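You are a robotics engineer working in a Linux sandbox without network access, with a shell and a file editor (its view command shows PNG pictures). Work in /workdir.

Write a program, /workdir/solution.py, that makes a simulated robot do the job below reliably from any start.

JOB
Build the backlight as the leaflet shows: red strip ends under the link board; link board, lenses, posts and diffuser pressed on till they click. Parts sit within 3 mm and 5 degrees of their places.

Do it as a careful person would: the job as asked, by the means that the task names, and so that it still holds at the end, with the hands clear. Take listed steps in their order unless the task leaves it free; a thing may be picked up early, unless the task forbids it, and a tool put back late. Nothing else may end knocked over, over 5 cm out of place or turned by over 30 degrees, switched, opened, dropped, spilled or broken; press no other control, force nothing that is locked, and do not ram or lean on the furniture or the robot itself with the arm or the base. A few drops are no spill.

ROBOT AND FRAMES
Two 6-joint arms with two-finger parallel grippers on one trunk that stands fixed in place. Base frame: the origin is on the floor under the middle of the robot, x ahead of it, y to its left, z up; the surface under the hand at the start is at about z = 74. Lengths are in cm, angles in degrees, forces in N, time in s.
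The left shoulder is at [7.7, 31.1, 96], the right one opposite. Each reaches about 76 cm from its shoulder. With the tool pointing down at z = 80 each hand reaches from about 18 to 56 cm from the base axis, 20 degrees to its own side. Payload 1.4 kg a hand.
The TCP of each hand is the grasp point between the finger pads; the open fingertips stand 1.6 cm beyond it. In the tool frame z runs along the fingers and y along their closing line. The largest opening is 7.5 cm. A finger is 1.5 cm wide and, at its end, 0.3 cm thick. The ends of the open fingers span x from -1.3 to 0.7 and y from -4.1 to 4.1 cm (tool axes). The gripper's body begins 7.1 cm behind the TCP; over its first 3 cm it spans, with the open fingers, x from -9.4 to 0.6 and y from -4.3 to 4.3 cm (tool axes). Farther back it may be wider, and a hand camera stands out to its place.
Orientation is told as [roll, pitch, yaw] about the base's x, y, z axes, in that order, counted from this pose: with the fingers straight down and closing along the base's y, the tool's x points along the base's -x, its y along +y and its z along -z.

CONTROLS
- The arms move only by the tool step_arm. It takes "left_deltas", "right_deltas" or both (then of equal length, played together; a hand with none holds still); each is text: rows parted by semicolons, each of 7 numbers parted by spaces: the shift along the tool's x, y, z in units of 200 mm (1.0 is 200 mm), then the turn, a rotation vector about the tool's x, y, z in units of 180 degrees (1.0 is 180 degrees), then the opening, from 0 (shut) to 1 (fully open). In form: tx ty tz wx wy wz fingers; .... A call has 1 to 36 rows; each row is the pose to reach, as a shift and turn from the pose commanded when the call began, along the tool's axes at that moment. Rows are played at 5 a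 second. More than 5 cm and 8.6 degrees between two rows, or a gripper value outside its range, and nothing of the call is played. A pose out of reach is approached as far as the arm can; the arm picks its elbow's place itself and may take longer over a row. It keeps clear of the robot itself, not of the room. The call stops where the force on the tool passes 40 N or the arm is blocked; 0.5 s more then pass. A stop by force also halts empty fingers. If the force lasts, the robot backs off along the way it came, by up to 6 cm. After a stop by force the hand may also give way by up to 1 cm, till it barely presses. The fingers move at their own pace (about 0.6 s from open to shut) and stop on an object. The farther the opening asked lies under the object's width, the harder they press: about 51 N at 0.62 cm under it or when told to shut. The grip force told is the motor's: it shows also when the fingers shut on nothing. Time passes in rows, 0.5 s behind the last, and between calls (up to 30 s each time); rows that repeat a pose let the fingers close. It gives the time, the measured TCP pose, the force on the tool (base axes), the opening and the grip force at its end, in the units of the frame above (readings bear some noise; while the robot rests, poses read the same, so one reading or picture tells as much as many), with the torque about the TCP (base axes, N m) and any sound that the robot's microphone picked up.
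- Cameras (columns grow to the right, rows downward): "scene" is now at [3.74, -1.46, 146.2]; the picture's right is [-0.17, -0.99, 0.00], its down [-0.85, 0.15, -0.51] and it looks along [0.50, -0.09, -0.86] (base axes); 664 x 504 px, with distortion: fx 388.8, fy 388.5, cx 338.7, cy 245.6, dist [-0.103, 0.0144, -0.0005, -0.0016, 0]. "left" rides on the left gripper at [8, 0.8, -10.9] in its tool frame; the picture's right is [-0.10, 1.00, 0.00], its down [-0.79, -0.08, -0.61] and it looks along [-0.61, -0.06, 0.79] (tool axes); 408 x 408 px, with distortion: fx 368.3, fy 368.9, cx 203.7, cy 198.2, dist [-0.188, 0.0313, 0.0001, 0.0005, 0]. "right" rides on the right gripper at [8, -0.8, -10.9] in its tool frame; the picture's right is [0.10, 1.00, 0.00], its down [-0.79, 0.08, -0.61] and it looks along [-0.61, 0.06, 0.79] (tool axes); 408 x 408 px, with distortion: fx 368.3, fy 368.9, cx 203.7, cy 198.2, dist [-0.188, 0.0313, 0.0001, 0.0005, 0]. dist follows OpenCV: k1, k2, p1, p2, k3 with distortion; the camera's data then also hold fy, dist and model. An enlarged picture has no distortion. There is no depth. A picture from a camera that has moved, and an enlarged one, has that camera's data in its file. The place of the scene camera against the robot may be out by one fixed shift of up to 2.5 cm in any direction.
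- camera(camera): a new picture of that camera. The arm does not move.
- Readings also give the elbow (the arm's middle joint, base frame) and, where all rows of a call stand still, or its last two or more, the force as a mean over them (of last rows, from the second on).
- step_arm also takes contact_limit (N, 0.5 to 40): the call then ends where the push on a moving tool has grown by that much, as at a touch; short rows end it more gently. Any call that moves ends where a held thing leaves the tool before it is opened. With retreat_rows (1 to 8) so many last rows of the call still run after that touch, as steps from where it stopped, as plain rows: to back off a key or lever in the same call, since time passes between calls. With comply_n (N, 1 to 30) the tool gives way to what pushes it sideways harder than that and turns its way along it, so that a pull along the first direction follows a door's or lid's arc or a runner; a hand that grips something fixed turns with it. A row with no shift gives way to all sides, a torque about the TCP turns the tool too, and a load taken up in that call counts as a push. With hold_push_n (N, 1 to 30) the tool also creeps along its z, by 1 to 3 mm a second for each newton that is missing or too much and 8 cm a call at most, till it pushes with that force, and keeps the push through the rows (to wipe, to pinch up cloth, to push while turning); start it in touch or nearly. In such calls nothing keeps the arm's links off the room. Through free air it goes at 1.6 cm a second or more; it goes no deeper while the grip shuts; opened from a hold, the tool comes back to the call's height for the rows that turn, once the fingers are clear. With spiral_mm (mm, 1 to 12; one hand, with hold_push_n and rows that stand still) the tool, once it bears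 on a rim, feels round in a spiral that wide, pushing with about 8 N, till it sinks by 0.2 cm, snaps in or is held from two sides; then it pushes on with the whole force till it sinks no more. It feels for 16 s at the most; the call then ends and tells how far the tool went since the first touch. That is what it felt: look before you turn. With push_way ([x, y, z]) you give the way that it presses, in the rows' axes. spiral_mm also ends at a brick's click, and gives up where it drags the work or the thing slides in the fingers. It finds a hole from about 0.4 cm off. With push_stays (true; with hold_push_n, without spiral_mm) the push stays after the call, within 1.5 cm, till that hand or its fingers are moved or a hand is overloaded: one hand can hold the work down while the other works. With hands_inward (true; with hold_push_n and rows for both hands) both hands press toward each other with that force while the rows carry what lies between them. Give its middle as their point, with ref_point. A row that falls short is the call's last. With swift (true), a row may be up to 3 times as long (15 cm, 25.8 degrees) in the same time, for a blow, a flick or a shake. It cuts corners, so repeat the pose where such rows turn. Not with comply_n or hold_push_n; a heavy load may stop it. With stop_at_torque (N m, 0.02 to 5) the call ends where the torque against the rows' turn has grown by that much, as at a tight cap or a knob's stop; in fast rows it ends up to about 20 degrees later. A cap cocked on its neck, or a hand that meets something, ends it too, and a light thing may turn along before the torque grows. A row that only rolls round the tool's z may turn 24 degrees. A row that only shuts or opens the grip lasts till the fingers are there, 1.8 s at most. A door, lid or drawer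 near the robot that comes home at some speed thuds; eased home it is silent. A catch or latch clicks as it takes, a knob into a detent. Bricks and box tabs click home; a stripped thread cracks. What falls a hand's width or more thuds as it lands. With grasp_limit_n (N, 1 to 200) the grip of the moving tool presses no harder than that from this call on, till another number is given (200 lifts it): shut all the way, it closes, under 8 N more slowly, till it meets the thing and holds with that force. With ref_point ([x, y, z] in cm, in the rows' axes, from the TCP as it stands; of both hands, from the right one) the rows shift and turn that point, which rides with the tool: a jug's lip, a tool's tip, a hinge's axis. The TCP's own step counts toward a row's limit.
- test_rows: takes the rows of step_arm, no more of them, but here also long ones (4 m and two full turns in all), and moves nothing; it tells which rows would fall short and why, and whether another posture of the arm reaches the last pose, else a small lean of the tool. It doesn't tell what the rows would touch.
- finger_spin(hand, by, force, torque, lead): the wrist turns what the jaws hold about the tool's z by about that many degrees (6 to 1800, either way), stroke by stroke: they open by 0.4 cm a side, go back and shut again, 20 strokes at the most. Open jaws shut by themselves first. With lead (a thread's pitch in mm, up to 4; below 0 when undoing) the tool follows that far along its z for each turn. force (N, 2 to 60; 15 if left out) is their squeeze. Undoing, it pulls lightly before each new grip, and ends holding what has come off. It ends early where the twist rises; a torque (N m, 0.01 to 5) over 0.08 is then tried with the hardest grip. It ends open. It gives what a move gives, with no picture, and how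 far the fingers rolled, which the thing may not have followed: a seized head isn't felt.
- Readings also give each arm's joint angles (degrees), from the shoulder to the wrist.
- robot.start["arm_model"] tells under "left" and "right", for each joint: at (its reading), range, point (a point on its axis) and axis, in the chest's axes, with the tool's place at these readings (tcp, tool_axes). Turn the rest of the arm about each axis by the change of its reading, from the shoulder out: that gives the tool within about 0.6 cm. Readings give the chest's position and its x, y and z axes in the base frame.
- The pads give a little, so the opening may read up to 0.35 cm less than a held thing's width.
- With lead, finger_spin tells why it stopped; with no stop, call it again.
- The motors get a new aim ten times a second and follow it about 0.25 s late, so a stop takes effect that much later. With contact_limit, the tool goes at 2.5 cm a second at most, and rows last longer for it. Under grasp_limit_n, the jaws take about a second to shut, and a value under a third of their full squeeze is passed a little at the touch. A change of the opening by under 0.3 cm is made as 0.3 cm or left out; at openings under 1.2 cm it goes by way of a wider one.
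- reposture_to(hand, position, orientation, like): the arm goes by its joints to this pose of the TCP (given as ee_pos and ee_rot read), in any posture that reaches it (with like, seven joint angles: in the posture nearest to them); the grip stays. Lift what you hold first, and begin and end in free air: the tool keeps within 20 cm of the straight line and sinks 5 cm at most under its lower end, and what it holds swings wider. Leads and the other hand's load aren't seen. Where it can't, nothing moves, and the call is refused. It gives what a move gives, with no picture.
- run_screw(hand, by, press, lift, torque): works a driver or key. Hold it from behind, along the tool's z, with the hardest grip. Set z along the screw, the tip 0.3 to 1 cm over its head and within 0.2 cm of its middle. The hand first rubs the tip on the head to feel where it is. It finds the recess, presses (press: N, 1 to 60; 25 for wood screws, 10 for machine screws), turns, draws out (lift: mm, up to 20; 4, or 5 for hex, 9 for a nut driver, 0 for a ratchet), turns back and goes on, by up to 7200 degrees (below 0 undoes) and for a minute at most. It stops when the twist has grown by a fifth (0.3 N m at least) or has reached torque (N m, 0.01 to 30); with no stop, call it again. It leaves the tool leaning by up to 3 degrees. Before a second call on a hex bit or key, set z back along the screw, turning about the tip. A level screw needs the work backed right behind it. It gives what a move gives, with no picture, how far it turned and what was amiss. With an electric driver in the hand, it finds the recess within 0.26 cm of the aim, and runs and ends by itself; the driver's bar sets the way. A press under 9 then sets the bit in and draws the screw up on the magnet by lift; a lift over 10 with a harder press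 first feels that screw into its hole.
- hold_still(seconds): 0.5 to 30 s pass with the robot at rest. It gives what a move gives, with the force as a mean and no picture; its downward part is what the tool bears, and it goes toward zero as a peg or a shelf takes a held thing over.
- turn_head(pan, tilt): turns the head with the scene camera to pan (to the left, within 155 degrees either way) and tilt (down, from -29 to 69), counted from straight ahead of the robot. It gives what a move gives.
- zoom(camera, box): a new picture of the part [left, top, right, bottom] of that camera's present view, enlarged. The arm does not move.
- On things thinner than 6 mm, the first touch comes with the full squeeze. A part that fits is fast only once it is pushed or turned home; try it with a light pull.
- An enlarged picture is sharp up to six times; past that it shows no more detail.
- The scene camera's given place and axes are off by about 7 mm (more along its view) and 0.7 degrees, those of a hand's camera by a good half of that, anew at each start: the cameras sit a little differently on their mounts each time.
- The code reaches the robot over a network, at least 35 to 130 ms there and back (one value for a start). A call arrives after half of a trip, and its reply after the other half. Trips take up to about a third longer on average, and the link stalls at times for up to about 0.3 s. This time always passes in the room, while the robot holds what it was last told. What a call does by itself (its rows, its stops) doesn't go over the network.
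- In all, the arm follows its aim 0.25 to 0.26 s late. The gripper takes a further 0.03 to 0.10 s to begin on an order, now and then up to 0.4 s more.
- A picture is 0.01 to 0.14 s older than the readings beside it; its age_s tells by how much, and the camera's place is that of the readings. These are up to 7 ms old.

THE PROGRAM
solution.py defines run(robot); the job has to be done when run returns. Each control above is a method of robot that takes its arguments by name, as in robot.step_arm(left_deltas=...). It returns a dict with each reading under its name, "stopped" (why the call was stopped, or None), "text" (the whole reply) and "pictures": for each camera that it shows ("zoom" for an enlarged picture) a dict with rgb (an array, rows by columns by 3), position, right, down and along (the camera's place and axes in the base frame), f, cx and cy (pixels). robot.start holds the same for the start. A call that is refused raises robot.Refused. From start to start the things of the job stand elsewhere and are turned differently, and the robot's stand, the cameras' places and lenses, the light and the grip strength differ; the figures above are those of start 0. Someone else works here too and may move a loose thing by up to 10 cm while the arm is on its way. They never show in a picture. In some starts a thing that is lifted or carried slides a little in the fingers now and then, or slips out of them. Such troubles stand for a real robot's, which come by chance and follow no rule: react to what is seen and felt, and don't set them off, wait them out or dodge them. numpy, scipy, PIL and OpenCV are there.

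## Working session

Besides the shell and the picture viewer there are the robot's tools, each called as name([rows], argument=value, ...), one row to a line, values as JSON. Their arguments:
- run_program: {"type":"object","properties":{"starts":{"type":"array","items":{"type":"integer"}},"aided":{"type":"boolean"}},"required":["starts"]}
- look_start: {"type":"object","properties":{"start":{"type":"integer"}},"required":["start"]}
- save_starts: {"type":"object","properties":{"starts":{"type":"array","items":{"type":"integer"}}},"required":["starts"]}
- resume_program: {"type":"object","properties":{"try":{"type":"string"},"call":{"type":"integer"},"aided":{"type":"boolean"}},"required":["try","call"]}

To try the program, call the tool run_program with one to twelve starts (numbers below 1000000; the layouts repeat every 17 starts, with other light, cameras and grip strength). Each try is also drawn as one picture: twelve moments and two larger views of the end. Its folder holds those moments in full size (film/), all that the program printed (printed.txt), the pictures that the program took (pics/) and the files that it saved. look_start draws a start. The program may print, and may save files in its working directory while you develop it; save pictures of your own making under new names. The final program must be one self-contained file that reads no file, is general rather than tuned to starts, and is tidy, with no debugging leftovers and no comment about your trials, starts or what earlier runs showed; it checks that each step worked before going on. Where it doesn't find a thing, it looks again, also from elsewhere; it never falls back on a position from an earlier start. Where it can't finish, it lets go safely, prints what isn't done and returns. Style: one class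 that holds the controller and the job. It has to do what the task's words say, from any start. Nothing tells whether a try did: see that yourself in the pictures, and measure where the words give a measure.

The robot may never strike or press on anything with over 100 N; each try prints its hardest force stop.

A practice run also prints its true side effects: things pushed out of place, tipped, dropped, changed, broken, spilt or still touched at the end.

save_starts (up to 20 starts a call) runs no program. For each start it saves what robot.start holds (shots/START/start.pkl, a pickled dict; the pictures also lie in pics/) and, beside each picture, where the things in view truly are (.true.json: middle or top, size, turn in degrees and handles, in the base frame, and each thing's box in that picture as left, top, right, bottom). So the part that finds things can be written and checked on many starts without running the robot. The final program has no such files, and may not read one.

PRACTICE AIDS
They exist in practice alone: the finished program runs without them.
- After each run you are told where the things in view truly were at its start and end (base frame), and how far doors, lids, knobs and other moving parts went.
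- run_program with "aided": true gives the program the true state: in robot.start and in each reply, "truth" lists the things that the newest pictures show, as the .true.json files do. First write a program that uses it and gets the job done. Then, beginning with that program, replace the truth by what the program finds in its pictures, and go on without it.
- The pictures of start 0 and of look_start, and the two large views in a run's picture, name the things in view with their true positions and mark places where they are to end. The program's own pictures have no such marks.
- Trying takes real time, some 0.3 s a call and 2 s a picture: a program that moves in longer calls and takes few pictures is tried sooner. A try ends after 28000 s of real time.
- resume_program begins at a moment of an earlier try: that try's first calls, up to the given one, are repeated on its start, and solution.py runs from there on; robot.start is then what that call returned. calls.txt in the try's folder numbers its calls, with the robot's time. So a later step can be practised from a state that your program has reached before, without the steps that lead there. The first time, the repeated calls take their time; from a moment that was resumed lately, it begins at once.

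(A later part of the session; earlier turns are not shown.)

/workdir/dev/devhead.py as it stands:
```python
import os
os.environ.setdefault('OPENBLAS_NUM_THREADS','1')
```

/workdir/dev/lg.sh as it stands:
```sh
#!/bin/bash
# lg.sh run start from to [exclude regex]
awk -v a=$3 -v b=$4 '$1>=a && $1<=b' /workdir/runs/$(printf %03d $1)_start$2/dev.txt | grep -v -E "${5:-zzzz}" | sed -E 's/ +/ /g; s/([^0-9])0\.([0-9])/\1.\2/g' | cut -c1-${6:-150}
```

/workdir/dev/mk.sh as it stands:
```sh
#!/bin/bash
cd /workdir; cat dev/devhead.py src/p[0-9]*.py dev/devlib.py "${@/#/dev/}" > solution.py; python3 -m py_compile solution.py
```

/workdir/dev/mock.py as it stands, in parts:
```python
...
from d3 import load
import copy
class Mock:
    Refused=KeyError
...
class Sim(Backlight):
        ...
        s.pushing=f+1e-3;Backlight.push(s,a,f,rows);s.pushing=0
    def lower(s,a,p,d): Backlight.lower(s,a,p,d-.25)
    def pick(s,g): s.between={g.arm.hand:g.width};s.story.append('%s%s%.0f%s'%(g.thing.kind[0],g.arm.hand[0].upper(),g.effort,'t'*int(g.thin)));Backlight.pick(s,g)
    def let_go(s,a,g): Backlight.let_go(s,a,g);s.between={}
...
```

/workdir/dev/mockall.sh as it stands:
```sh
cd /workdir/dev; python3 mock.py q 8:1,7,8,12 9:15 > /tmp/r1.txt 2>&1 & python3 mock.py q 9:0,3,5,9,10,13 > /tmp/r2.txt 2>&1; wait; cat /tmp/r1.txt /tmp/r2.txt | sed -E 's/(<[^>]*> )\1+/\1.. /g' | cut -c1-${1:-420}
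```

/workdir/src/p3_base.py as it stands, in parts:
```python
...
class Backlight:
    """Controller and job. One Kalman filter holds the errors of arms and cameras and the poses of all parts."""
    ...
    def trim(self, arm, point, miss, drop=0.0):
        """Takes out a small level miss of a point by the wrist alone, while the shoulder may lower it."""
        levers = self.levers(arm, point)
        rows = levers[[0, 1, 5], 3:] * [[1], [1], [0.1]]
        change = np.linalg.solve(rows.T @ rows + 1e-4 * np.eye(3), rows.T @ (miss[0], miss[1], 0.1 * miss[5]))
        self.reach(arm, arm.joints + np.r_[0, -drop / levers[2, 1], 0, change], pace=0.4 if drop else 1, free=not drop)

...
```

```bash
cd /workdir/dev; rm -f /tmp/surv_*; python3 - <<'E'
s=open('mock.py').read()
s=s.replace("    def lower(s,a,p,d): Backlight.lower(s,a,p,d-.25)\n","    def trim(s,a,p,m,d=0.): Backlight.trim(s,a,p,m,max(d-.3,0))\n")
open('mock.py','w').write(s)
E
time bash mockall.sh 500
```

```text
/workdir/dev/mock.py:56: DeprecationWarning: Pickle, copy, and deepcopy support will be removed from itertools in Python 3.14.
  d,T=load(run_,st);d.survey();del d.park;start=d.robot.start;d.robot=None;d.numbers=None;pickle.dump((d.__dict__,start),open(f,'wb'))
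/workdir/dev/mock.py:57: DeprecationWarning: Pickle, copy, and deepcopy support will be removed from itertools in Python 3.14.
  D,start=pickle.load(open(f,'rb'));d=Sim.__new__(Sim);d.__dict__.update(D);d.numbers=itertools.count(1000);d.robot=Mock(d,start);d.story=[]
1 cpu 10 t 282 calls 164 pics 120 sL1 <the strip came down beside its place> .. v0@3.2 sR9 <the strip came down beside its place> .. v0@0.0 sR2t <the strip came down beside its place> .. v0@2.0 sR4 <the strip came down beside its place> .. <gave up on a strip> <not done: strip, strip, board, lens, lens, lens, lens, lens, lens, lens, lens, post, post, post, diffuser, the diffuser's click> 0 []
7 cpu 8 t 277 calls 162 pics 120 sR4 <the strip came down beside its place> .. v0@2.0 sR3 <the strip came down beside its place> .. v0@2.0 sR9 <the strip came down beside its place> .. v0@3.2 sR1 <the strip came down beside its place> <gave up on a strip> <not done: strip, strip, board, lens, lens, lens, lens, lens, lens, lens, lens, post, post, post, diffuser, the diffuser's click> 0 []
8 cpu 10 t 278 calls 164 pics 120 sL1 v0@0.0 sR2t <the strip came down beside its place> .. v0@0.0 sR9 <the strip came down beside its place> .. v0@3.2 sR1 <the strip came down beside its place> .. <gave up on a strip> <not done: strip, strip, board, lens, lens, lens, lens, lens, lens, lens, lens, post, post, post, diffuser, the diffuser's click> 0 []
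12 cpu 10 t 292 calls 166 pics 120 sL2 <the strip came down beside its place> .. v0@0.0 sR5t <the strip came down beside its place> .. v0@0.0 sL8 <the strip came down beside its place> .. v0@0.0 sL3t <the strip came down beside its place> <gave up on a strip> <not done: strip, strip, board, lens, lens, lens, lens, lens, lens, lens, lens, post, post, post, diffuser, the diffuser's click> 5 ['tall left [31.11 49.37 81.69]']
15 cpu 9 t 274 calls 163 pics 120 sR2 <the strip came down beside its place> .. v0@0.0 sR5t <the strip came down beside its place> .. v0@0.0 sR9 <the strip came down beside its place> .. v0@3.2 sR3 <the strip came down beside its place> <gave up on a strip> <not done: strip, strip, board, lens, lens, lens, lens, lens, lens, lens, lens, post, post, post, diffuser, the diffuser's click> 0 []
/workdir/dev/mock.py:56: DeprecationWarning: Pickle, copy, and deepcopy support will be removed from itertools in Python 3.14.
  d,T=load(run_,st);d.survey();del d.park;start=d.robot.start;d.robot=None;d.numbers=None;pickle.dump((d.__dict__,start),open(f,'wb'))
/workdir/dev/mock.py:57: DeprecationWarning: Pickle, copy, and deepcopy support will be removed from itertools in Python 3.14.
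  D,start=pickle.load(open(f,'rb'));d=Sim.__new__(Sim);d.__dict__.update(D);d.numbers=itertools.count(1000);d.robot=Mock(d,start);d.story=[]
0 cpu 10 t 279 calls 163 pics 120 sL3 <the strip came down beside its place> .. v0@3.2 sR3 <the strip came down beside its place> .. v0@2.0 sR9 <the strip came down beside its place> .. v0@1.9 sR2 <the strip came down beside its place> <gave up on a strip> <not done: strip, strip, board, lens, lens, lens, lens, lens, lens, lens, lens, post, post, post, diffuser, the diffuser's click> 0 []
3 cpu 9 t 274 calls 162 pics 120 sR2 <the strip came down beside its place> .. v0@2.0 sR4 <the strip came down beside its place> .. v0@2.0 sR1 <the strip came down beside its place> .. v0@2.0 sR9 <the strip came down beside its place> .. <gave up on a strip> <not done: strip, strip, board, lens, lens, lens, lens, lens, lens, lens, lens, post, post, post, diffuser, the diffuser's click> 0 []
5 cpu 10 t 282 calls 163 pics 120 sL2 <the strip came down beside its place> .. v0@3.2 sR5 <the strip came down beside its place> .. v0@0.0 sR9 <the strip came down beside its place> .. v0@2.0 sR3 <the strip came down beside its place> <gave up on a strip> <not done: strip, strip, board, lens, lens, lens, lens, lens, lens, lens, lens, post, post, post, diffuser, the diffuser's click> 0 []
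9 cpu 10 t 281 calls 163 pics 120 sR1 <the strip came down beside its place> .. v0@3.2 sR4 <the strip came down beside its place> .. v0@0.0 sR9 <the strip came down beside its place> .. v0@0.0 sR3t <the strip came down beside its place> <gave up on a strip> <not done: strip, strip, board, lens, lens, lens, lens, lens, lens, lens, lens, post, post, post, diffuser, the diffuser's click> 0 []
10 cpu 7 t 281 calls 164 pics 120 sL3 <the strip came down beside its place> v0@3.2 sR4 <the strip came down beside its place> .. v0@0.0 sR2t <the strip came down beside its place> .. v0@0.0 sR9 <the strip came down beside its place> .. <gave up on a strip> <not done: strip, strip, board, lens, lens, lens, lens, lens, lens, lens, lens, post, post, post, diffuser, the diffuser's click> 0 []
13 cpu 10 t 281 calls 163 pics 120 sR1 <the strip came down beside its place> .. v0@3.2 sR9 <the strip came down beside its place> .. v0@3.2 sR1 <the strip came down beside its place> .. v0@3.2 sR4t <the strip came down beside its place> <gave up on a strip> <not done: strip, strip, board, lens, lens, lens, lens, lens, lens, lens, lens, post, post, post, diffuser, the diffuser's click> 0 []
real	2m5.611s
user	3m38.044s
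sys	0m3.290s
```

```bash
cd /workdir/dev; python3 - <<'E'
s=open('mock.py').read()
s=s.replace("    def trim(s,a,p,m,d=0.): Backlight.trim(s,a,p,m,max(d-.3,0))\n","")
s=s.replace("import copy\n","import copy,warnings\nwarnings.simplefilter('ignore',DeprecationWarning)\n")
open('mock.py','w').write(s)
E
time bash mockall.sh 500
```

```text
1 cpu 15 t 642 calls 305 pics 178 sL1 | sL11 | bR12 v0@0.0 bR1 | lL0 | lL0 | lR1 | lR1 | lL1 | lL1 | lL2 | lL3 | pL2 v0@0.0 pR0 | pL3 v0@0.0 pR1 | pL3 v0@0.0 pR1 | dR1 | <the backlight is built> 3 ['tall right [ 55.2  -18.7   84.51]']
7 cpu 29 t 671 calls 328 pics 192 sR4 | sL8 v0@3.2 sL1 | bL1 | lR1 | lR0 | lR3 | lR5 | lL1 | lL1 | lL2 | lL5 | pL4 v0@0.0 pR1 | pR0 v1@0.0 pR3 v0@0.0 pR0 | pL6 v1@0.0 pL3 v0@0.0 pR0 | dR2 | <the backlight is built> 2 ['tall left [63.61 11.08 81.68]']
8 cpu 87 t 813 calls 395 pics 219 sL1 v0@0.0 sR2t | sL8 v0@0.0 sR4t | bL3 | lR0 | lR1 | lR6 | lL0 v0@0.0 lR1 | lL0 v0@0.0 lR0 | lL0 v0@0.0 lR0 | lL0 v0@0.0 lR0 | lL1 v0@0.0 lR1 | pL5 v0@0.0 pR0 | pR6 v0@0.0 pR0 | pL5 v0@0.0 pR0 | dR1 | <the backlight is built> 2 ['tall right [ 48.05 -46.58  82.87]']
12 cpu 22 t 671 calls 315 pics 195 sL2 | sL5 | bL3 | lL1 | lL1 | lR1 | lL2 | lL2 | lL3 | DRAG lL5 | DRAG lL5 | pL6 v0@0.0 pL0 | pL5 v0@0.0 pR0 | pL1 v1@0.0 pR4 v0@0.0 pR0 | dR0 | <the backlight is built> 0 []
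15 cpu 14 t 618 calls 305 pics 179 sR2 | sR2 | bL5 v0@0.0 bR0 | lR0 | lR0 | lR1 | lR2 | lR2 | lR3 | lL3 | lL2 | pL4 v0@0.0 pR0 | pL5 v0@0.0 pR0 | pL1 v0@0.0 pR0 | dR4 | <the backlight is built> 4 ['tall right [ 50.14 -43.82  83.81]']
0 cpu 27 t 696 calls 329 pics 194 sL3 | sL5 | DRAG bL9 | lR0 | lL1 | lL2 | lR3 | lL2 | lR3 | lL0 v0@0.0 lR0 | lL6 v0@-0.0 lR0 | pL3 v0@0.0 pR1 | pR5 v0@0.0 pR0 | pL3 v0@0.0 pR1 | dR1 | <the backlight is built> 0 []
3 cpu 39 t 677 calls 331 pics 194 sR2 | sR10 | bR2 | lR2 | lR3 | lR4 | lL0 v0@0.0 lR0 | lL1 | lL1 | lL1 | lL2 | pL2 v0@0.0 pR0 | pL0 v1@0.0 pR4 v0@0.0 pR0 | pL1 v1@0.0 pR4 v0@0.0 pR0 | dR1 | <the backlight is built> 0 []
5 cpu 29 t 675 calls 340 pics 199 sL2 | sL10 v0@3.2 sL1 | bL1 | lR0 | lR0 | lR1 | lR1 | lL0 | lL0 | lR2 | lL1 | pL4 v0@0.0 pL0 | pL0 v1@0.0 pR3 v1@0.0 pR3 v0@0.0 pR0 | pR12 v1@0.0 pR4 v0@0.0 pR0 | dR0 | <the backlight is built> 0 []
9 cpu 29 t 743 calls 353 pics 207 sR1 | sL2t v0@1.2 sR1 | bR1 | lR0 | lR2 | lR1 | lR1 | lL2 | lR3 | lR5 | lL4 v0@0.0 lR0 | pL5 v0@0.0 pR0 | pR2 v1@0.0 pR2 v0@0.0 pR0 | DRAG pL11 v1@0.0 pR3 v0@0.0 pR0 | dR1 | <the backlight is built> 0 []
10 cpu 33 t 765 calls 363 pics 215 sL3 | sL1 v0@0.0 sR2t | bL2 | lR0 | lL1 | lR2 | lL3 | lL3 | lL0 v0@0.0 lR0 | lR4 | DRAG lL7 v0@0.0 lR0 | pR3 v0@0.0 pR0 | pL8 v0@0.0 pR0 | DRAG pL10 v1@0.0 pL4 v0@0.0 pR0 | dR1 | <the backlight is built> 0 []
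13 cpu 30 t 717 calls 343 pics 209 sR1 | sR1 | bR1 | lR0 | lR1 | lR3 | lL1 | lR4 | lL1 v0@0.0 lR0 | lL4 | lL4 | pL3 v0@0.0 pR0 | DRAG pR3 v1@0.0 pR2 v0@0.0 pR0 | DRAG pR10 v1@0.0 pR3 v0@0.0 pR0 | dR0 | <the backlight is built> 1 ['tall right [ 47.7  -37.25  83.04]']
real	3m7.669s
user	5m38.103s
sys	0m2.203s
```

```bash
cd /workdir; bash dev/mk.sh
```

```text
(no output)
```

run_program(starts=[17,18,20,22,26,27,30,33], aided=true)

```text
start 17: the program ran to its end; ended at 208 s after 130 calls; force stops 0; side effects: none; picture: runs/016_start17/film.png
truly, at the start (base frame, cm): backlight pan middle [42.7, -17.6, 75.6], turned -15.0 degrees; light strip middle [32.3, 11.0, 75.6], turned -90.0 degrees; light strip middle [37.7, 11.0, 75.6], turned -90.0 degrees; link board middle [70.8, 15.1, 74.5], turned 36.0 degrees; frosted lens middle [57.1, 23.9, 75.0], turned 65.0 degrees; frosted lens middle [37.7, 31.3, 74.5], turned -84.0 degrees; frosted lens middle [44.7, 30.5, 74.5], turned -111.0 degrees; frosted lens middle [33.2, -3.1, 74.5], turned 101.0 degrees; frosted lens middle [50.4, 14.7, 75.1], turned -47.0 degrees; frosted lens middle [65.1, 3.8, 74.5], turned -104.0 degrees; frosted lens middle [43.8, 14.0, 74.5], turned 173.0 degrees; frosted lens middle [61.7, -8.0, 74.5], turned 40.0 degrees; support post middle [36.4, 27.5, 74.6], turned -21.0 degrees; support post middle [50.2, 27.4, 74.6], turned -57.0 degrees; support post middle [43.4, 8.8, 74.6], turned 104.0 degrees; framed diffuser middle [43.4, -49.9, 75.0], turned -121.0 degrees
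truly, at the end (base frame, cm): backlight pan middle [42.7, -17.5, 75.6], turned -15.0 degrees; light strip middle [43.7, -13.5, 75.4], turned -15.0 degrees; light strip middle [41.5, -21.6, 75.4], turned -15.0 degrees; link board middle [70.8, 15.1, 74.5], turned 36.0 degrees; frosted lens middle [57.1, 23.9, 75.0], turned 65.0 degrees; frosted lens middle [37.7, 31.3, 74.5], turned -84.0 degrees; frosted lens middle [44.7, 30.5, 74.5], turned -111.0 degrees; frosted lens middle [33.2, -3.1, 74.5], turned 101.0 degrees; frosted lens middle [50.4, 14.7, 75.1], turned -47.0 degrees; frosted lens middle [65.1, 3.8, 74.5], turned -104.0 degrees; frosted lens middle [43.8, 14.0, 74.5], turned 173.0 degrees; frosted lens middle [61.7, -8.0, 74.5], turned 40.0 degrees; support post middle [36.4, 27.5, 74.6], turned -21.0 degrees; support post middle [50.2, 27.4, 74.6], turned -57.0 degrees; support post middle [43.4, 8.8, 74.6], turned 104.0 degrees; framed diffuser middle [43.4, -49.9, 75.0], turned -121.0 degrees
filled 2 t 207.7

start 18: the program ran to its end; ended at 813 s after 617 calls; force stops 0; side effects: none; picture: runs/016_start18/film.png
truly, at the start (base frame, cm): backlight pan middle [45.2, -3.9, 75.6], turned -17.0 degrees; light strip middle [26.1, 5.5, 75.0], turned -85.0 degrees; light strip middle [21.7, 22.2, 74.4], turned -91.0 degrees; link board middle [38.6, 20.2, 74.8], turned -178.0 degrees; frosted lens middle [39.7, 45.3, 74.5], turned -127.0 degrees; frosted lens middle [58.2, 42.4, 74.5], turned -2.0 degrees; frosted lens middle [45.2, 11.1, 74.5], turned -94.0 degrees; frosted lens middle [37.1, 11.7, 74.5], turned 3.0 degrees; frosted lens middle [58.8, 12.5, 74.5], turned 85.0 degrees; frosted lens middle [66.2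, 26.7, 74.5], turned 110.0 degrees; frosted lens middle [32.3, 12.0, 74.5], turned -155.0 degrees; support post middle [61.5, 26.3, 74.6], turned 52.0 degrees; support post middle [37.5, 27.3, 74.6], turned -104.0 degrees; support post middle [60.3, 18.3, 74.6], turned 42.0 degrees; framed diffuser middle [50.0, -42.8, 75.0], turned 93.0 degrees; strip rest middle [30.0, 26.0, 74.6], turned -90.0 degrees
truly, at the end (base frame, cm): backlight pan middle [45.5, -3.9, 75.6], turned -18.0 degrees; light strip middle [46.8, 0.1, 75.4], turned -18.0 degrees; link board middle [35.2, -0.6, 76.3], turned -18.0 degrees; frosted lens middle [46.0, 0.4, 75.8], turned 176.0 degrees; frosted lens middle [41.0, 1.9, 75.8], turned 2.0 degrees; support post middle [53.7, -6.5, 75.8], turned -23.0 degrees; framed diffuser middle [45.5, -3.9, 77.4], turned 162.0 degrees; strip rest middle [30.0, 26.5, 74.6], turned -90.0 degrees; parts board middle [47.5, 26.0, 74.3], turned -90.0 degrees
filled 15 t 813.1

start 20: the program ran to its end; ended at 1613 s after 555 calls; force stops 0; side effects: none; picture: runs/016_start20/film.png
truly, at the start (base frame, cm): backlight pan middle [41.6, -15.7, 75.6], turned -122.0 degrees; light strip middle [20.8, 13.4, 75.1], turned 87.0 degrees; light strip middle [27.7, 16.0, 75.6], turned -90.0 degrees; link board middle [21.3, -13.4, 74.5], turned -23.0 degrees; frosted lens middle [49.6, 5.9, 75.1], turned -19.0 degrees; frosted lens middle [41.3, 33.8, 74.5], turned -28.0 degrees; frosted lens middle [45.3, 12.1, 75.1], turned 62.0 degrees; frosted lens middle [61.1, 15.6, 74.5], turned 55.0 degrees; frosted lens middle [43.8, 19.0, 75.1], turned -133.0 degrees; frosted lens middle [33.6, 32.4, 74.5], turned 12.0 degrees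; frosted lens middle [54.6, 18.9, 74.5], turned 58.0 degrees; support post middle [41.5, 11.4, 75.2], turned 162.0 degrees; support post middle [51.7, 31.2, 74.6], turned 175.0 degrees; framed diffuser middle [39.7, -54.3, 75.0], turned 102.0 degrees; strip rest middle [25.0, 16.0, 74.6], turned -90.0 degrees; parts board middle [42.5, 16.0, 74.3], turned -90.0 degrees
truly, at the end (base frame, cm): backlight pan middle [41.5, -15.7, 75.6], turned -122.0 degrees; light strip middle [20.8, 10.3, 74.8], turned 125.0 degrees; light strip middle [45.1, -18.0, 75.4], turned -122.0 degrees; link board middle [21.3, -13.4, 74.5], turned -23.0 degrees; frosted lens middle [49.6, 5.9, 75.1], turned -19.0 degrees; frosted lens middle [41.3, 33.8, 74.5], turned -28.0 degrees; frosted lens middle [45.3, 12.1, 75.1], turned 62.0 degrees; frosted lens middle [61.1, 15.6, 74.5], turned 55.0 degrees; frosted lens middle [43.8, 19.0, 75.1], turned -133.0 degrees; frosted lens middle [33.6, 32.4, 74.5], turned 12.0 degrees; frosted lens middle [54.6, 18.9, 74.5], turned 58.0 degrees; frosted lens middle [58.2, 28.7, 74.5], turned -80.0 degrees; support post middle [41.5, 11.4, 75.2], turned 162.0 degrees; support post middle [51.7, 31.2, 74.6], turned 175.0 degrees; support post middle [60.3, 23.4, 74.6], turned 170.0 degrees; framed diffuser middle [39.7, -54.3, 75.0], turned 102.0 degrees
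filled 1 t 1612.7

start 22: the program ran to its end; ended at 859 s after 647 calls; force stops 0; side effects: none; picture: runs/016_start22/film.png
truly, at the start (base frame, cm): backlight pan middle [38.2, -7.8, 75.6], turned -91.0 degrees; light strip middle [19.6, 19.0, 75.6], turned -89.0 degrees; light strip middle [25.0, 19.1, 75.6], turned -89.0 degrees; link board middle [51.0, 17.7, 75.0], turned 80.0 degrees; frosted lens middle [53.0, 23.6, 74.5], turned -76.0 degrees; frosted lens middle [25.5, 1.6, 74.5], turned -151.0 degrees; frosted lens middle [54.7, -5.1, 74.5], turned -29.0 degrees; frosted lens middle [24.3, -9.3, 74.5], turned 10.0 degrees; frosted lens middle [49.8, 1.3, 74.5], turned 169.0 degrees; frosted lens middle [32.0, 25.7, 74.5], turned -161.0 degrees; frosted lens middle [32.0, 12.8, 74.5], turned 8.0 degrees; frosted lens middle [58.8, 33.2, 74.5], turned 128.0 degrees; support post middle [30.0, 34.8, 74.6], turned 22.0 degrees; support post middle [36.1, 6.5, 74.6], turned -88.0 degrees; support post middle [46.3, 39.3, 74.6], turned 77.0 degrees; framed diffuser middle [37.6, -40.7, 75.0], turned -177.0 degrees
truly, at the end (base frame, cm): backlight pan middle [36.7, -6.6, 75.6], turned -88.0 degrees; light strip middle [32.6, -6.8, 75.4], turned -88.0 degrees; light strip middle [40.9, -6.5, 75.4], turned -88.0 degrees; link board middle [36.3, 4.2, 76.3], turned 93.0 degrees; frosted lens middle [32.5, -6.0, 75.8], turned -114.0 degrees; frosted lens middle [41.3, -16.1, 75.8], turned 157.0 degrees; frosted lens middle [32.3, -0.8, 75.8], turned 172.0 degrees; frosted lens middle [32.7, -11.2, 75.8], turned 58.0 degrees; support post middle [36.8, -8.4, 75.8], turned -39.0 degrees; support post middle [37.1,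 -15.2, 75.8], turned -168.0 degrees; framed diffuser middle [36.7, -6.6, 77.4], turned -88.0 degrees; strip rest middle [22.3, 19.1, 74.6], turned -89.0 degrees; parts board middle [42.4, 21.2, 74.3], turned -91.0 degrees
filled 15 t 858.5

start 26: the program ran to its end; ended at 993 s after 718 calls; force stops 0; side effects: none; picture: runs/016_start26/film.png
truly, at the start (base frame, cm): backlight pan middle [44.7, -23.7, 75.6], turned -91.0 degrees; light strip middle [37.1, 6.6, 75.3], turned 96.0 degrees; light strip middle [46.1, 29.8, 74.4], turned 175.0 degrees; link board middle [29.4, -19.7, 74.5], turned -11.0 degrees; frosted lens middle [48.1, 0.6, 75.1], turned 178.0 degrees; frosted lens middle [32.3, -9.8, 74.5], turned -53.0 degrees; frosted lens middle [44.4, 20.4, 75.1], turned -79.0 degrees; frosted lens middle [54.1, -7.2, 74.5], turned -29.0 degrees; frosted lens middle [53.7, 23.6, 74.9], turned -74.0 degrees; frosted lens middle [65.2, 7.2, 74.5], turned -83.0 degrees; frosted lens middle [64.6, -13.5, 74.5], turned 158.0 degrees; frosted lens middle [27.0, 13.6, 74.5], turned 16.0 degrees; support post middle [72.5, 17.2, 74.6], turned 39.0 degrees; support post middle [44.4, -2.2, 74.8], turned -105.0 degrees; support post middle [59.3, -16.2, 74.6], turned 152.0 degrees; framed diffuser middle [53.1, -54.0, 75.0], turned -86.0 degrees
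truly, at the end (base frame, cm): backlight pan middle [44.6, -23.7, 75.6], turned -91.0 degrees; light strip middle [40.4, -23.6, 75.4], turned -92.0 degrees; link board middle [44.8, -12.9, 76.3], turned -91.0 degrees; support post middle [44.4, -32.3, 75.8], turned -71.0 degrees; framed diffuser middle [44.6, -23.7, 77.4], turned 89.0 degrees; strip rest middle [34.9, 11.0, 74.6], turned -90.0 degrees
filled 15 t 992.9

start 27: the program ran to its end; ended at 1017 s after 714 calls; force stops 0; side effects: none; picture: runs/016_start27/film.png
truly, at the start (base frame, cm): backlight pan middle [41.2, -19.4, 75.6], turned 1.0 degrees; light strip middle [35.0, 21.3, 75.6], turned -88.0 degrees; light strip middle [40.6, 21.4, 75.6], turned -81.0 degrees; link board middle [61.2, 14.3, 75.0], turned -118.0 degrees; frosted lens middle [46.1, 23.9, 75.1], turned 12.0 degrees; frosted lens middle [63.0, 0.6, 74.5], turned 4.0 degrees; frosted lens middle [58.2, 32.5, 75.1], turned 161.0 degrees; frosted lens middle [76.3, 15.0, 74.5], turned -72.0 degrees; frosted lens middle [48.1, 9.2, 75.1], turned 64.0 degrees; frosted lens middle [41.7, 3.0, 74.5], turned 165.0 degrees; frosted lens middle [47.3, 39.8, 74.5], turned -1.0 degrees; frosted lens middle [29.4, 36.8, 74.5], turned 44.0 degrees; support post middle [28.3, 18.9, 74.6], turned -70.0 degrees; support post middle [48.4, -4.8, 74.6], turned -1.0 degrees; support post middle [72.6, 27.0, 74.6], turned -130.0 degrees; framed diffuser middle [50.5, -52.9, 75.0], turned -22.0 degrees
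truly, at the end (base frame, cm): backlight pan middle [41.2, -19.3, 75.6], turned 1.0 degrees; light strip middle [41.2, -23.5, 75.4], turned 1.0 degrees; link board middle [30.4, -19.5, 76.3], turned -179.0 degrees; frosted lens middle [35.2, -23.6, 75.8], turned -51.0 degrees; frosted lens middle [45.6, -23.4, 75.8], turned -48.0 degrees; frosted lens middle [50.7, -14.9, 75.8], turned 124.0 degrees; frosted lens middle [45.5, -15.0, 75.8], turned 32.0 degrees; frosted lens middle [40.3, -15.1, 75.8], turned -75.0 degrees; frosted lens middle [40.4, -23.5, 75.8], turned -72.0 degrees; support post middle [43.0, -19.2, 75.8], turned -8.0 degrees; support post middle [49.8, -19.1, 75.8], turned -84.0 degrees; framed diffuser middle [41.2, -19.3, 77.4], turned 1.0 degrees; strip rest middle [37.7, 21.4, 74.6], turned -88.0 degrees; parts board middle [52.5, 21.0, 74.3], turned -90.0 degrees
filled 15 t 1017.4

start 30: the program ran to its end; ended at 861 s after 656 calls; force stops 0; side effects: none; picture: runs/016_start30/film.png
truly, at the start (base frame, cm): backlight pan middle [44.7, -22.2, 75.6], turned 94.0 degrees; light strip middle [31.2, 4.9, 75.6], turned -89.0 degrees; light strip middle [36.6, 5.0, 75.6], turned -89.0 degrees; link board middle [46.3, 5.2, 75.1], turned -25.0 degrees; frosted lens middle [52.0, 9.1, 75.1], turned 66.0 degrees; frosted lens middle [62.5, 19.1, 74.5], turned -171.0 degrees; frosted lens middle [53.1, -4.9, 74.5], turned -93.0 degrees; frosted lens middle [31.1, -12.3, 74.5], turned -144.0 degrees; frosted lens middle [67.6, 20.7, 74.5], turned 26.0 degrees; frosted lens middle [42.2, 16.7, 74.5], turned 60.0 degrees; frosted lens middle [56.8, 22.3, 75.1], turned 49.0 degrees; frosted lens middle [61.0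, -12.4, 74.5], turned 179.0 degrees; support post middle [64.6, -6.2, 74.6], turned 160.0 degrees; support post middle [67.9, 0.5, 74.6], turned -89.0 degrees; support post middle [41.7, 23.5, 74.6], turned -23.0 degrees; framed diffuser middle [48.8, -57.2, 75.0], turned 1.0 degrees
truly, at the end (base frame, cm): backlight pan middle [44.6, -22.2, 75.6], turned 95.0 degrees; light strip middle [40.5, -22.5, 75.4], turned 94.0 degrees; support post middle [44.0, -13.6, 75.8], turned 172.0 degrees; framed diffuser middle [44.6, -22.2, 77.4], turned 95.0 degrees
filled 15 t 860.7

start 33: the program ran to its end; ended at 1033 s after 687 calls; force stops 0; side effects: none; picture: runs/016_start33/film.png
truly, at the start (base frame, cm): backlight pan middle [30.7, -21.2, 75.6], turned 158.0 degrees; light strip middle [23.0, 15.8, 75.6], turned -91.0 degrees; link board middle [28.3, 10.3, 74.5], turned -5.0 degrees; frosted lens middle [54.2, 33.8, 74.5], turned -91.0 degrees; frosted lens middle [54.7, 18.4, 74.5], turned -149.0 degrees; frosted lens middle [49.3, 18.4, 74.5], turned -145.0 degrees; frosted lens middle [39.5, 21.4, 75.1], turned -20.0 degrees; frosted lens middle [46.6, -1.2, 74.5], turned -132.0 degrees; frosted lens middle [26.0, 38.3, 74.5], turned -64.0 degrees; frosted lens middle [60.0, 17.9, 74.5], turned -35.0 degrees; frosted lens middle [23.9, 1.7, 74.5], turned 176.0 degrees; support post middle [34.7, 4.9, 75.2], turned 40.0 degrees; support post middle [54.3, 5.3, 74.6], turned 127.0 degrees; support post middle [46.4, 32.6, 74.6], turned 71.0 degrees; framed diffuser middle [31.0, -57.1, 75.0], turned -126.0 degrees; leaflet middle [63.8, -21.6, 87.3], turned -90.0 degrees
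truly, at the end (base frame, cm): backlight pan middle [30.6, -21.2, 75.6], turned 158.0 degrees; light strip middle [32.2, -17.3, 75.4], turned 158.0 degrees; light strip middle [29.1, -25.1, 75.4], turned 158.0 degrees; link board middle [40.7, -25.3, 76.3], turned -22.0 degrees; frosted lens middle [32.9, -17.6, 75.8], turned 136.0 degrees; frosted lens middle [25.0, -23.5, 75.8], turned 155.0 degrees; frosted lens middle [28.1, -15.7, 75.8], turned -67.0 degrees; frosted lens middle [23.3, -13.7, 75.8], turned 113.0 degrees; frosted lens middle [29.8, -25.4, 75.8], turned 124.0 degrees; support post middle [22.7, -18.0, 75.8], turned -2.0 degrees; support post middle [29.0, -20.6, 75.8], turned -7.0 degrees; framed diffuser middle [30.6, -21.2, 77.4], turned -22.0 degrees; strip rest middle [20.3, 15.8, 74.6], turned -91.0 degrees; parts board middle [37.4, 16.3, 74.3], turned -90.0 degrees
filled 15 t 1032.7
```

```bash
cd /workdir/dev; cat story.py | head -30; python3 story.py 16:17,18,20,22,26,27,30,33 | cut -c1-1500; tail -20 ../runs/016_start17/dev.txt | cut -c1-220
```

```text
import sys,re,glob
for a in sys.argv[1:]:
    r,ss=a.split(':')
    for s in ss.split(','):
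        o=[]
        for l in open(glob.glob('/workdir/runs/%03d_start%s/dev.txt'%(int(r),s))[0]):
            w=l.split()
            if len(w)<3 or not w[0].isdigit(): o.append('!'+l.strip()[:80]);continue
            n,t,k=w[:3]
            if k=='====': o.append('\n %s%s@%s/%ss'%(w[5][0].upper(),w[4],n,t))
            elif k=='pick': o.append('%s'%w[4][0].upper())
            elif k=='put': o.append('v')
            elif k=='NOTE': o.append('<%s:%s>'%(n,' '.join(w[3:]).replace('the ','')[:38]))
            elif k=='DRAG': o.append('DRAG%s'%n)
            elif k=='SURVEY': o.append('sv'+('M' if w[4]=='True' else '')+''.join(w[5:]).replace('{}','').replace("'",''))
            elif k=='HEARD': o.append('*' if w[3]=='snap' else '(%s %s)'%(n,' '.join(w[3:])))
            elif k=='push': o.append('p'+w[3])
            elif k in('PRESS','TIME'): o.append(k)
        x=' '.join(o);x=re.sub(r'p(\d+) (?=p\d|\* p\d)','',x);x=re.sub(r'\n (\S+) (\S) \* (p\d+) (?=\n)',r' \1\2\3',x)
        print('==',s,x)
== 17 svM sv 
 S0@28/51s L 
 S1@51/86s L sv 
 B2@84/126s DRAG84 <86:board does not lie as it did> DRAG88 <90:board does not lie as it did> DRAG92 <94:board does not lie as it did> DRAG96 <98:board does not lie as it did> DRAG100 <102:board does not lie as it did> DRAG104 <106:board does not lie as it did> DRAG108 <110:board does not lie as it did> DRAG112 <114:board does not lie as it did> DRAG116 <118:board does not lie as it did> DRAG120 <122:board does not lie as it did> <124:gave up on a board> <130:not done: board, lens, lens, lens, len>
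== 18 svM sv 
 S0@29/54s L 
 S1@58/88s L sv 
 B2@102/130s R <113:something keeps fingers from board> L <119:board does not lie as it did> R v R p8.00 * p14.00 
 L3@173/251s L p8.00 * p14.00 
 L4@202/288s L p8.00 * p14.00 
 L5@228/319s R p8.00 * p14.00 
 L6@255/357s R * p8.00 
 L7@289/390s L * p8.00 
 L8@315/425s L p8.00 * p14.00 
 L9@341/455s L p8.00 * p14.00 
 L10@369/488s L * p8.00 
 P11@397/520s L v R p8.00 * p14.00 
 P12@442/584s L <456:post has turned in fingers> v R p8.00 p14.00 * p20.00 
 P13@503/667s L <517:post has turned in fingers> v R p8.00 * p14.00 sv 
 D14@561/742s R PRESS p8.00 p14.00 p20.00 * p26.00 <617:backlight is built>
== 20 svM sv 
 S0@29/54s R 
 S1@58/93s R <69:right arm stopped: stopped in row 11 (> sv{strip:1,lens:-1} sv{strip:1,lens:-1} <155:no strip can be reached> sv{strip:1,lens:-2,post:-2} <233:no strip can be reached> sv{strip:1,lens:-1,post:-2} <311:no strip can be reached> sv{strip:1,lens:-1,post:-1} <389:no strip can be reached> sv{strip:1,lens:-1,post:-2} <467:no strip can be reached> sv{strip:1,post:-1} <545:no strip can be reached> sv{strip:1,lens:-2,post:-1} TIME
== 22 svM sv 
 S0@29/54s L 
 S1@52/86s L v L sv 
 B2@107/151s L p8.00 * p14.00 
 L3@138/190s R p8.00 * p14.00 
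 L4@171/232s R p8.00 * p14.00 
 L5@202/266s R p8.00 * p14.00 
 L6@228/297s R p8.00 * p14.00 
 L7@258/331s L * 
 L8@280/359s L * p8.00 
 L9@303/387s L * p8.00 
 L10@328/418s R * p8.00 
 P11@356/457s L v L p8.00 p14.00 * p20.00 
 P12@404/522s L v R v R v R p8.00 * p14.00 
 P13@499/654s DRAG499 svM L v R v R p8.00 p14.00 * p20.00 svM 
 D14@596/790s R PRESS p8.00 p14.00 * p20.00 <647:backlight is built>
== 26 svM sv 
 S0@29/54s R 
 S1@52/94s L <63:left arm stopped: stopped in row 6 (le> sv L sv 
 B2@120/178s R p8.00 p14.00 * p20.00 
 L3@149/227s R * p8.00 
 L4@172/255s R p8.00 * p14.00 
 L5@201/288s R p8.00 * p14.00 
 L6@226/321s R <236:right arm stopped: stopped in row 6 (r> sv R p8.00 * p14.00 
 L7@272/378s L * p8.00 
 L8@299/418s L * p8.00 
 L9@326/454s L v R p8.00 * p14.00 
 L10@373/519s R v R v R p8.00 * p14.00 
 P11@441/612s L v R p8.00 p14.00 * p20.00 
 P12@494/688s R v R v R p8.00 p14.00 * p20.00 
 P13@567/782s DRAG567 sv L <593:something keeps fingers from post> DRAG596 sv L v R p8.00 * p14.00 sv 
 D14@665/918s R PRESS p8.00 p14.00 * p20.00 <718:backlight is built>
== 27 svM sv 
 S0@29/53s L 
 S1@59/95s L v R sv 
 B2@115/167s L p8.00 * p14.00 
 L3@145/210s R p8.00 * p14.00 
 L4@172/250s L * p8.00 
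 L5@198/286s R <201:lens does not lie as it did> sv L * p8.00 
 L6@238/344s L * p8.00 
 L7@265/381s L * p8.00 
 L8@294/418s L v R * p8.00 
 L9@339/486s R <368:lens came down beside its place> p8.00 * p14.00 
 L10@385/539s DRAG385 sv L v R * p8.00 
 P11@452/637s R v <473:post does not lie as it did> R v R p8.00 * p14.00 
 P12@521/733s L v R p8.00 p14.00 p20.00 * p26.00 
 P13@574/810s DRAG574 sv L v R v R p8.00 p14.00 * p20.00 sv 
 D14@665/950s R PRESS p8.00 p14.00 p20.00 * p26.00 <714:backlight is built>
== 30 svM sv 
 S0@29/51s R 
 S1@57/90s R sv 
 B2@96/132s R p8.00 p14.00 p20.00 * p26.00 
 L3@123/173s R p8.00 * p14.00 
 L4@147/201s R * p8.00 
 L5@174/230s R * p8.00 
 L6@199/260s L * p8.00 
 L7@223/292s R p8.00 * p14.00 
 L8@255/335s L v R * p8.00 
 L9@301/406s L * p8.00 
 L10@329/442s L * p8.00 
 P11@362/478s L v R p8.00 p14.00 p20.00 * p26.00 
 P12@411/544s R v R v R p8.00 p14.00 p20.00 * p26.00 
 P13@481/632s DRAG481 sv DRAG497 sv L v L v R p8.00 p14.00 * p20.00 sv 
 D14@597/790s R PRESS p8.00 p14.00 p20.00 * p26.00 <656:backlight is built>
== 33 svM{strip:1} sv{strip:1} 
 S0@28/52s R 
 S1@51/92s sv{strip:1} L <78:left arm stopped: a pose is out of rea> L v R sv{lens:-1} 
 B2@135/276s R <166:board came down beside its place> p8.00 p14.00 * p20.00 
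 L3@184/341s R p8.00 * p14.00 
 L4@210/374s R p8.00 * p14.00 
 L5@236/406s L * p8.00 
 L6@266/448s L v R <289:lens does not lie as it did> R * p8.00 
 L7@314/535s L p8.00 * p14.00 
 L8@341/575s L * p8.00 
 L9@368/609s L * p8.00 
 L10@397/644s L * p8.00 
 P11@422/678s R v R p8.00 p14.00 * p20.00 
 P12@471/750s L v R p8.00 * p14.00 
 P13@522/820s L v R v R p8.00 p14.00 p20.00 * p26.00 sv 
 D14@603/937s R <647:diffuser can't be lined up> PRESS p8.00 p14.00 * p20.00 <687:backlight is built>
116 183 DRAG board left [71.89 14.99 73.99] [-0.87 -0.50 0.00] 12.55
118 185    obs False board 130 [71.89 14.99 73.99] 0.58 157 s1
118 185    obs False board 130 [71.89 14.99 73.99] 0.57 159 s0
118 185 peak board 0.82
118 185 guess board [72.20 14.80 74.00] 0.00 0.66
118 185 guess board [71.79 14.98 74.80] 90.53 0.29
118 185 guess board [72.27 15.34 74.80] 90.53 0.20
118 185 guess board [72.04 15.14 75.07] 180.00 0.23
118 185 NOTE the board does not lie as it did
120 189 DRAG board left [71.90 15.01 74.00] [-0.87 -0.50 0.00] 12.57
122 192    obs False board 135 [71.90 15.01 74.00] 0.58 157 s4
122 192    obs False board 135 [71.90 15.01 74.00] 0.59 157 s0
122 192 peak board 0.83
122 192 guess board [72.07 14.95 74.00] 0.00 0.61
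122 192 guess board [71.66 15.13 74.80] 90.53 0.28
122 192 guess board [72.15 15.49 74.80] 90.53 0.21
122 192 guess board [71.91 15.29 75.07] 180.00 0.19
122 192 NOTE the board does not lie as it did
124 196 NOTE gave up on a board
130 208 NOTE not done: board, lens, lens, lens, lens, lens, lens, lens, lens, post, post, post, diffuser, the diffuser's click
```

View /workdir/runs/016_start18/film.png

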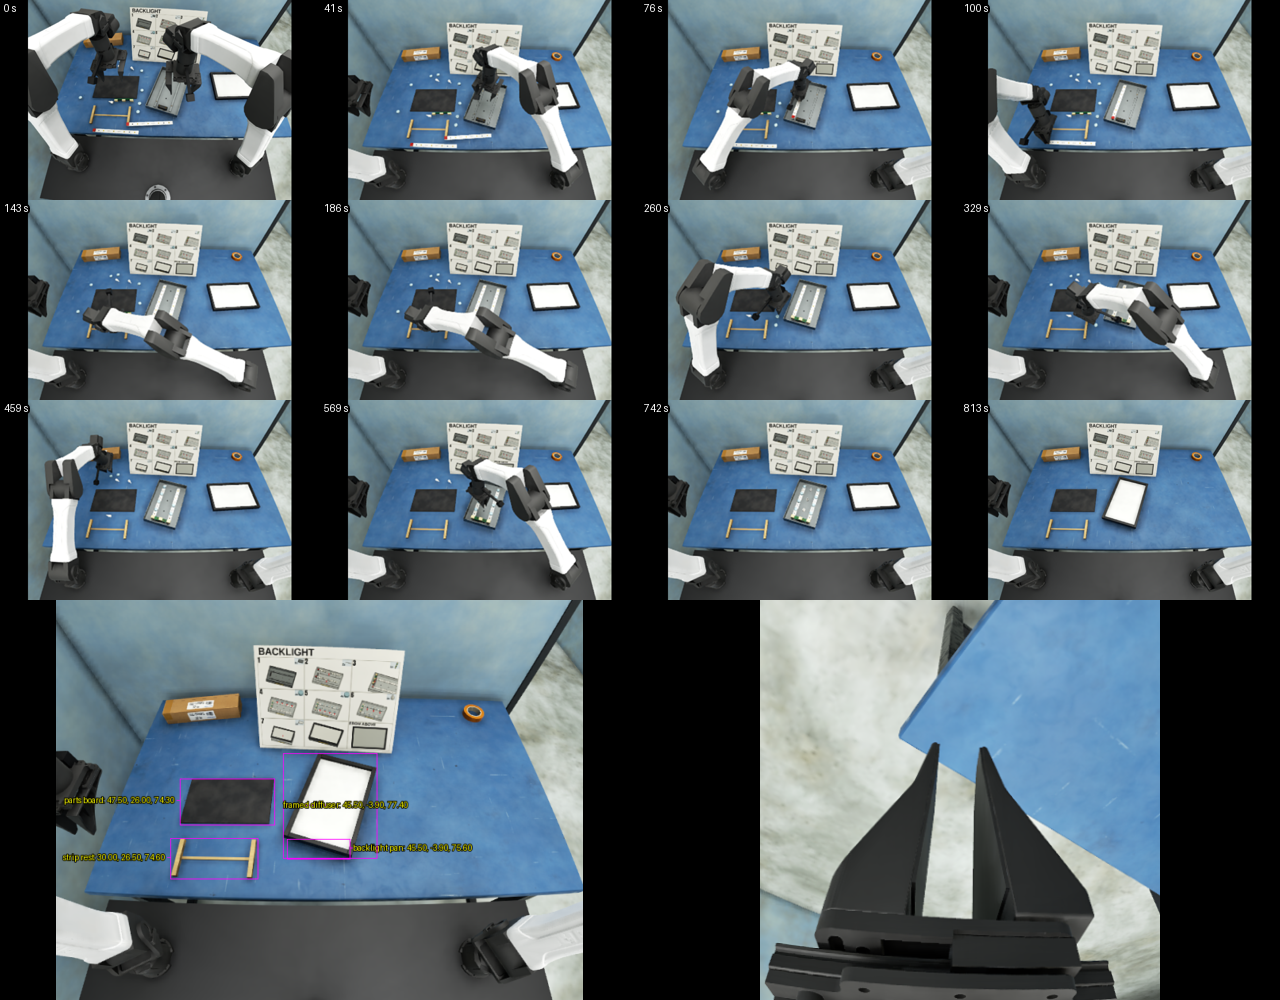

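```bash
cd /workdir/dev; cat q5.py; cat pv.py; bash lg.sh 16 17 83 88 xx 200; bash lg.sh 16 20 57 82 'guess|blot' 260
```

```text
"""q5.py run start call,call : overlays of fits at these pictures"""
from rp import *
import sys
run,st,ns=int(sys.argv[1]),sys.argv[2],[int(x) for x in sys.argv[3].split(',')]
M=module(run,st);globals().update({k:v for k,v in vars(M).items() if not k.startswith('__')})
from off import draw
ims=[];keep={}
class D(M.Dev):
    def compare(s,pic,node,*a,**k):
        f=M.Dev.compare(s,pic,node,*a,**k)
        if s.robot.n in ns: keep.setdefault(s.robot.n,(pic,{}))[1].setdefault(node.number,f)
        return f
play(M,D,max(ns)+1)
for n in ns:
    pic,fs=keep[n];ims.append(draw(pic,list(fs.values()),2)[...,::-1].copy());print(n,[(f.node.kind,round(f.share,2),f.count) for f in fs.values() if f])
mont([i[...,::-1].copy() for i in ims],cols=3,size=640)
from off import *
def pics(run,s,ns):
    L=readlog(run,s,False);return [cv2.imdecode(list(L[n][2]['pictures'].values())[-1]['rgb'],1)[...,::-1] for n in ns]
if __name__=='__main__':
    ims=[]
    for a in sys.argv[3:]:
        r,s,n=a.split(':');ims+=pics(int(r),s,[int(x) for x in n.split(',')])
    mont([np.ascontiguousarray(i) for i in ims],cols=int(sys.argv[1]),size=int(sys.argv[2]))
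83 126 obs False board 85 [71.81 14.97 74.00] .70 217 s0
83 126 peak board .96
83 126 guess board [71.72 14.67 74.00] .00 .70
83 126 guess board [71.00 14.39 74.80] 90.53 .50
83 126 guess board [71.49 14.75 74.80] 90.53 .29
83 126 guess board [71.27 14.58 75.07] 180.00 .27
83 126 SURVEY moved False {}
84 126 inspect ((s .97 230 5) (s .96 230 0))
84 126 ==== SEAT 2 board
84 126 DRAG board left [71.80 14.97 74.00] [-.87 -.50 .00] 12.44
86 136 obs False board 90 [71.80 14.97 74.00] .55 168 s2
86 136 obs False board 90 [71.80 14.97 74.00] .57 168 s0
86 136 peak board .81
86 136 guess board [72.24 14.79 74.00] .00 .60
86 136 guess board [71.81 15.01 74.80] 90.53 .28
86 136 guess board [72.30 15.36 74.80] 90.53 .22
86 136 guess board [72.06 15.16 75.07] 180.00 .27
86 136 NOTE the board does not lie as it did
88 140 DRAG board left [71.89 15.10 74.00] [-.87 -.50 .00] 12.55
58 93 check True .04 [.03 .01 .02 -.25 .01 .07]
58 93 ==== SEAT 1 strip
58 93 pick strip right [21.45 13.64 74.82] 10.29 15.11 1.28 [-10.76 -.28 1.94] 23.26 False
60 97 obs False board 90 [21.99 -13.21 74.00] .50 37 s0
65 102 at grasp [-.00 .00 .08 -.27 .15 -.02]
65 102 target err [-.18 -.06 .08] tilt 4/4
66 103 width 1.29 [.03 -.00 -.07 .25 .14 .12]
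68 105 hold ((.96 82 1) (.96 82 1)) [.07 .02 .07 -.68 .46 .16]
68 105 true err [-.27 -.08 -.03] tilt 3/3
68 105 holding 4.82 None
69 108 NOTE the right arm stopped: stopped in row 11 (right hand): the held thing left the tool; the commanded pose is now the measured one
79 116 obs False board 90 [22.00 -13.22 74.00] .72 192 s0
79 116 peak strip .34
79 116 peak strip .34
79 116 peak strip .33
79 116 peak strip .32
79 116 peak strip .32
79 116 peak strip .31
79 116 peak board .91
79 116 SURVEY moved False {'strip': 1, 'lens': -1}
```

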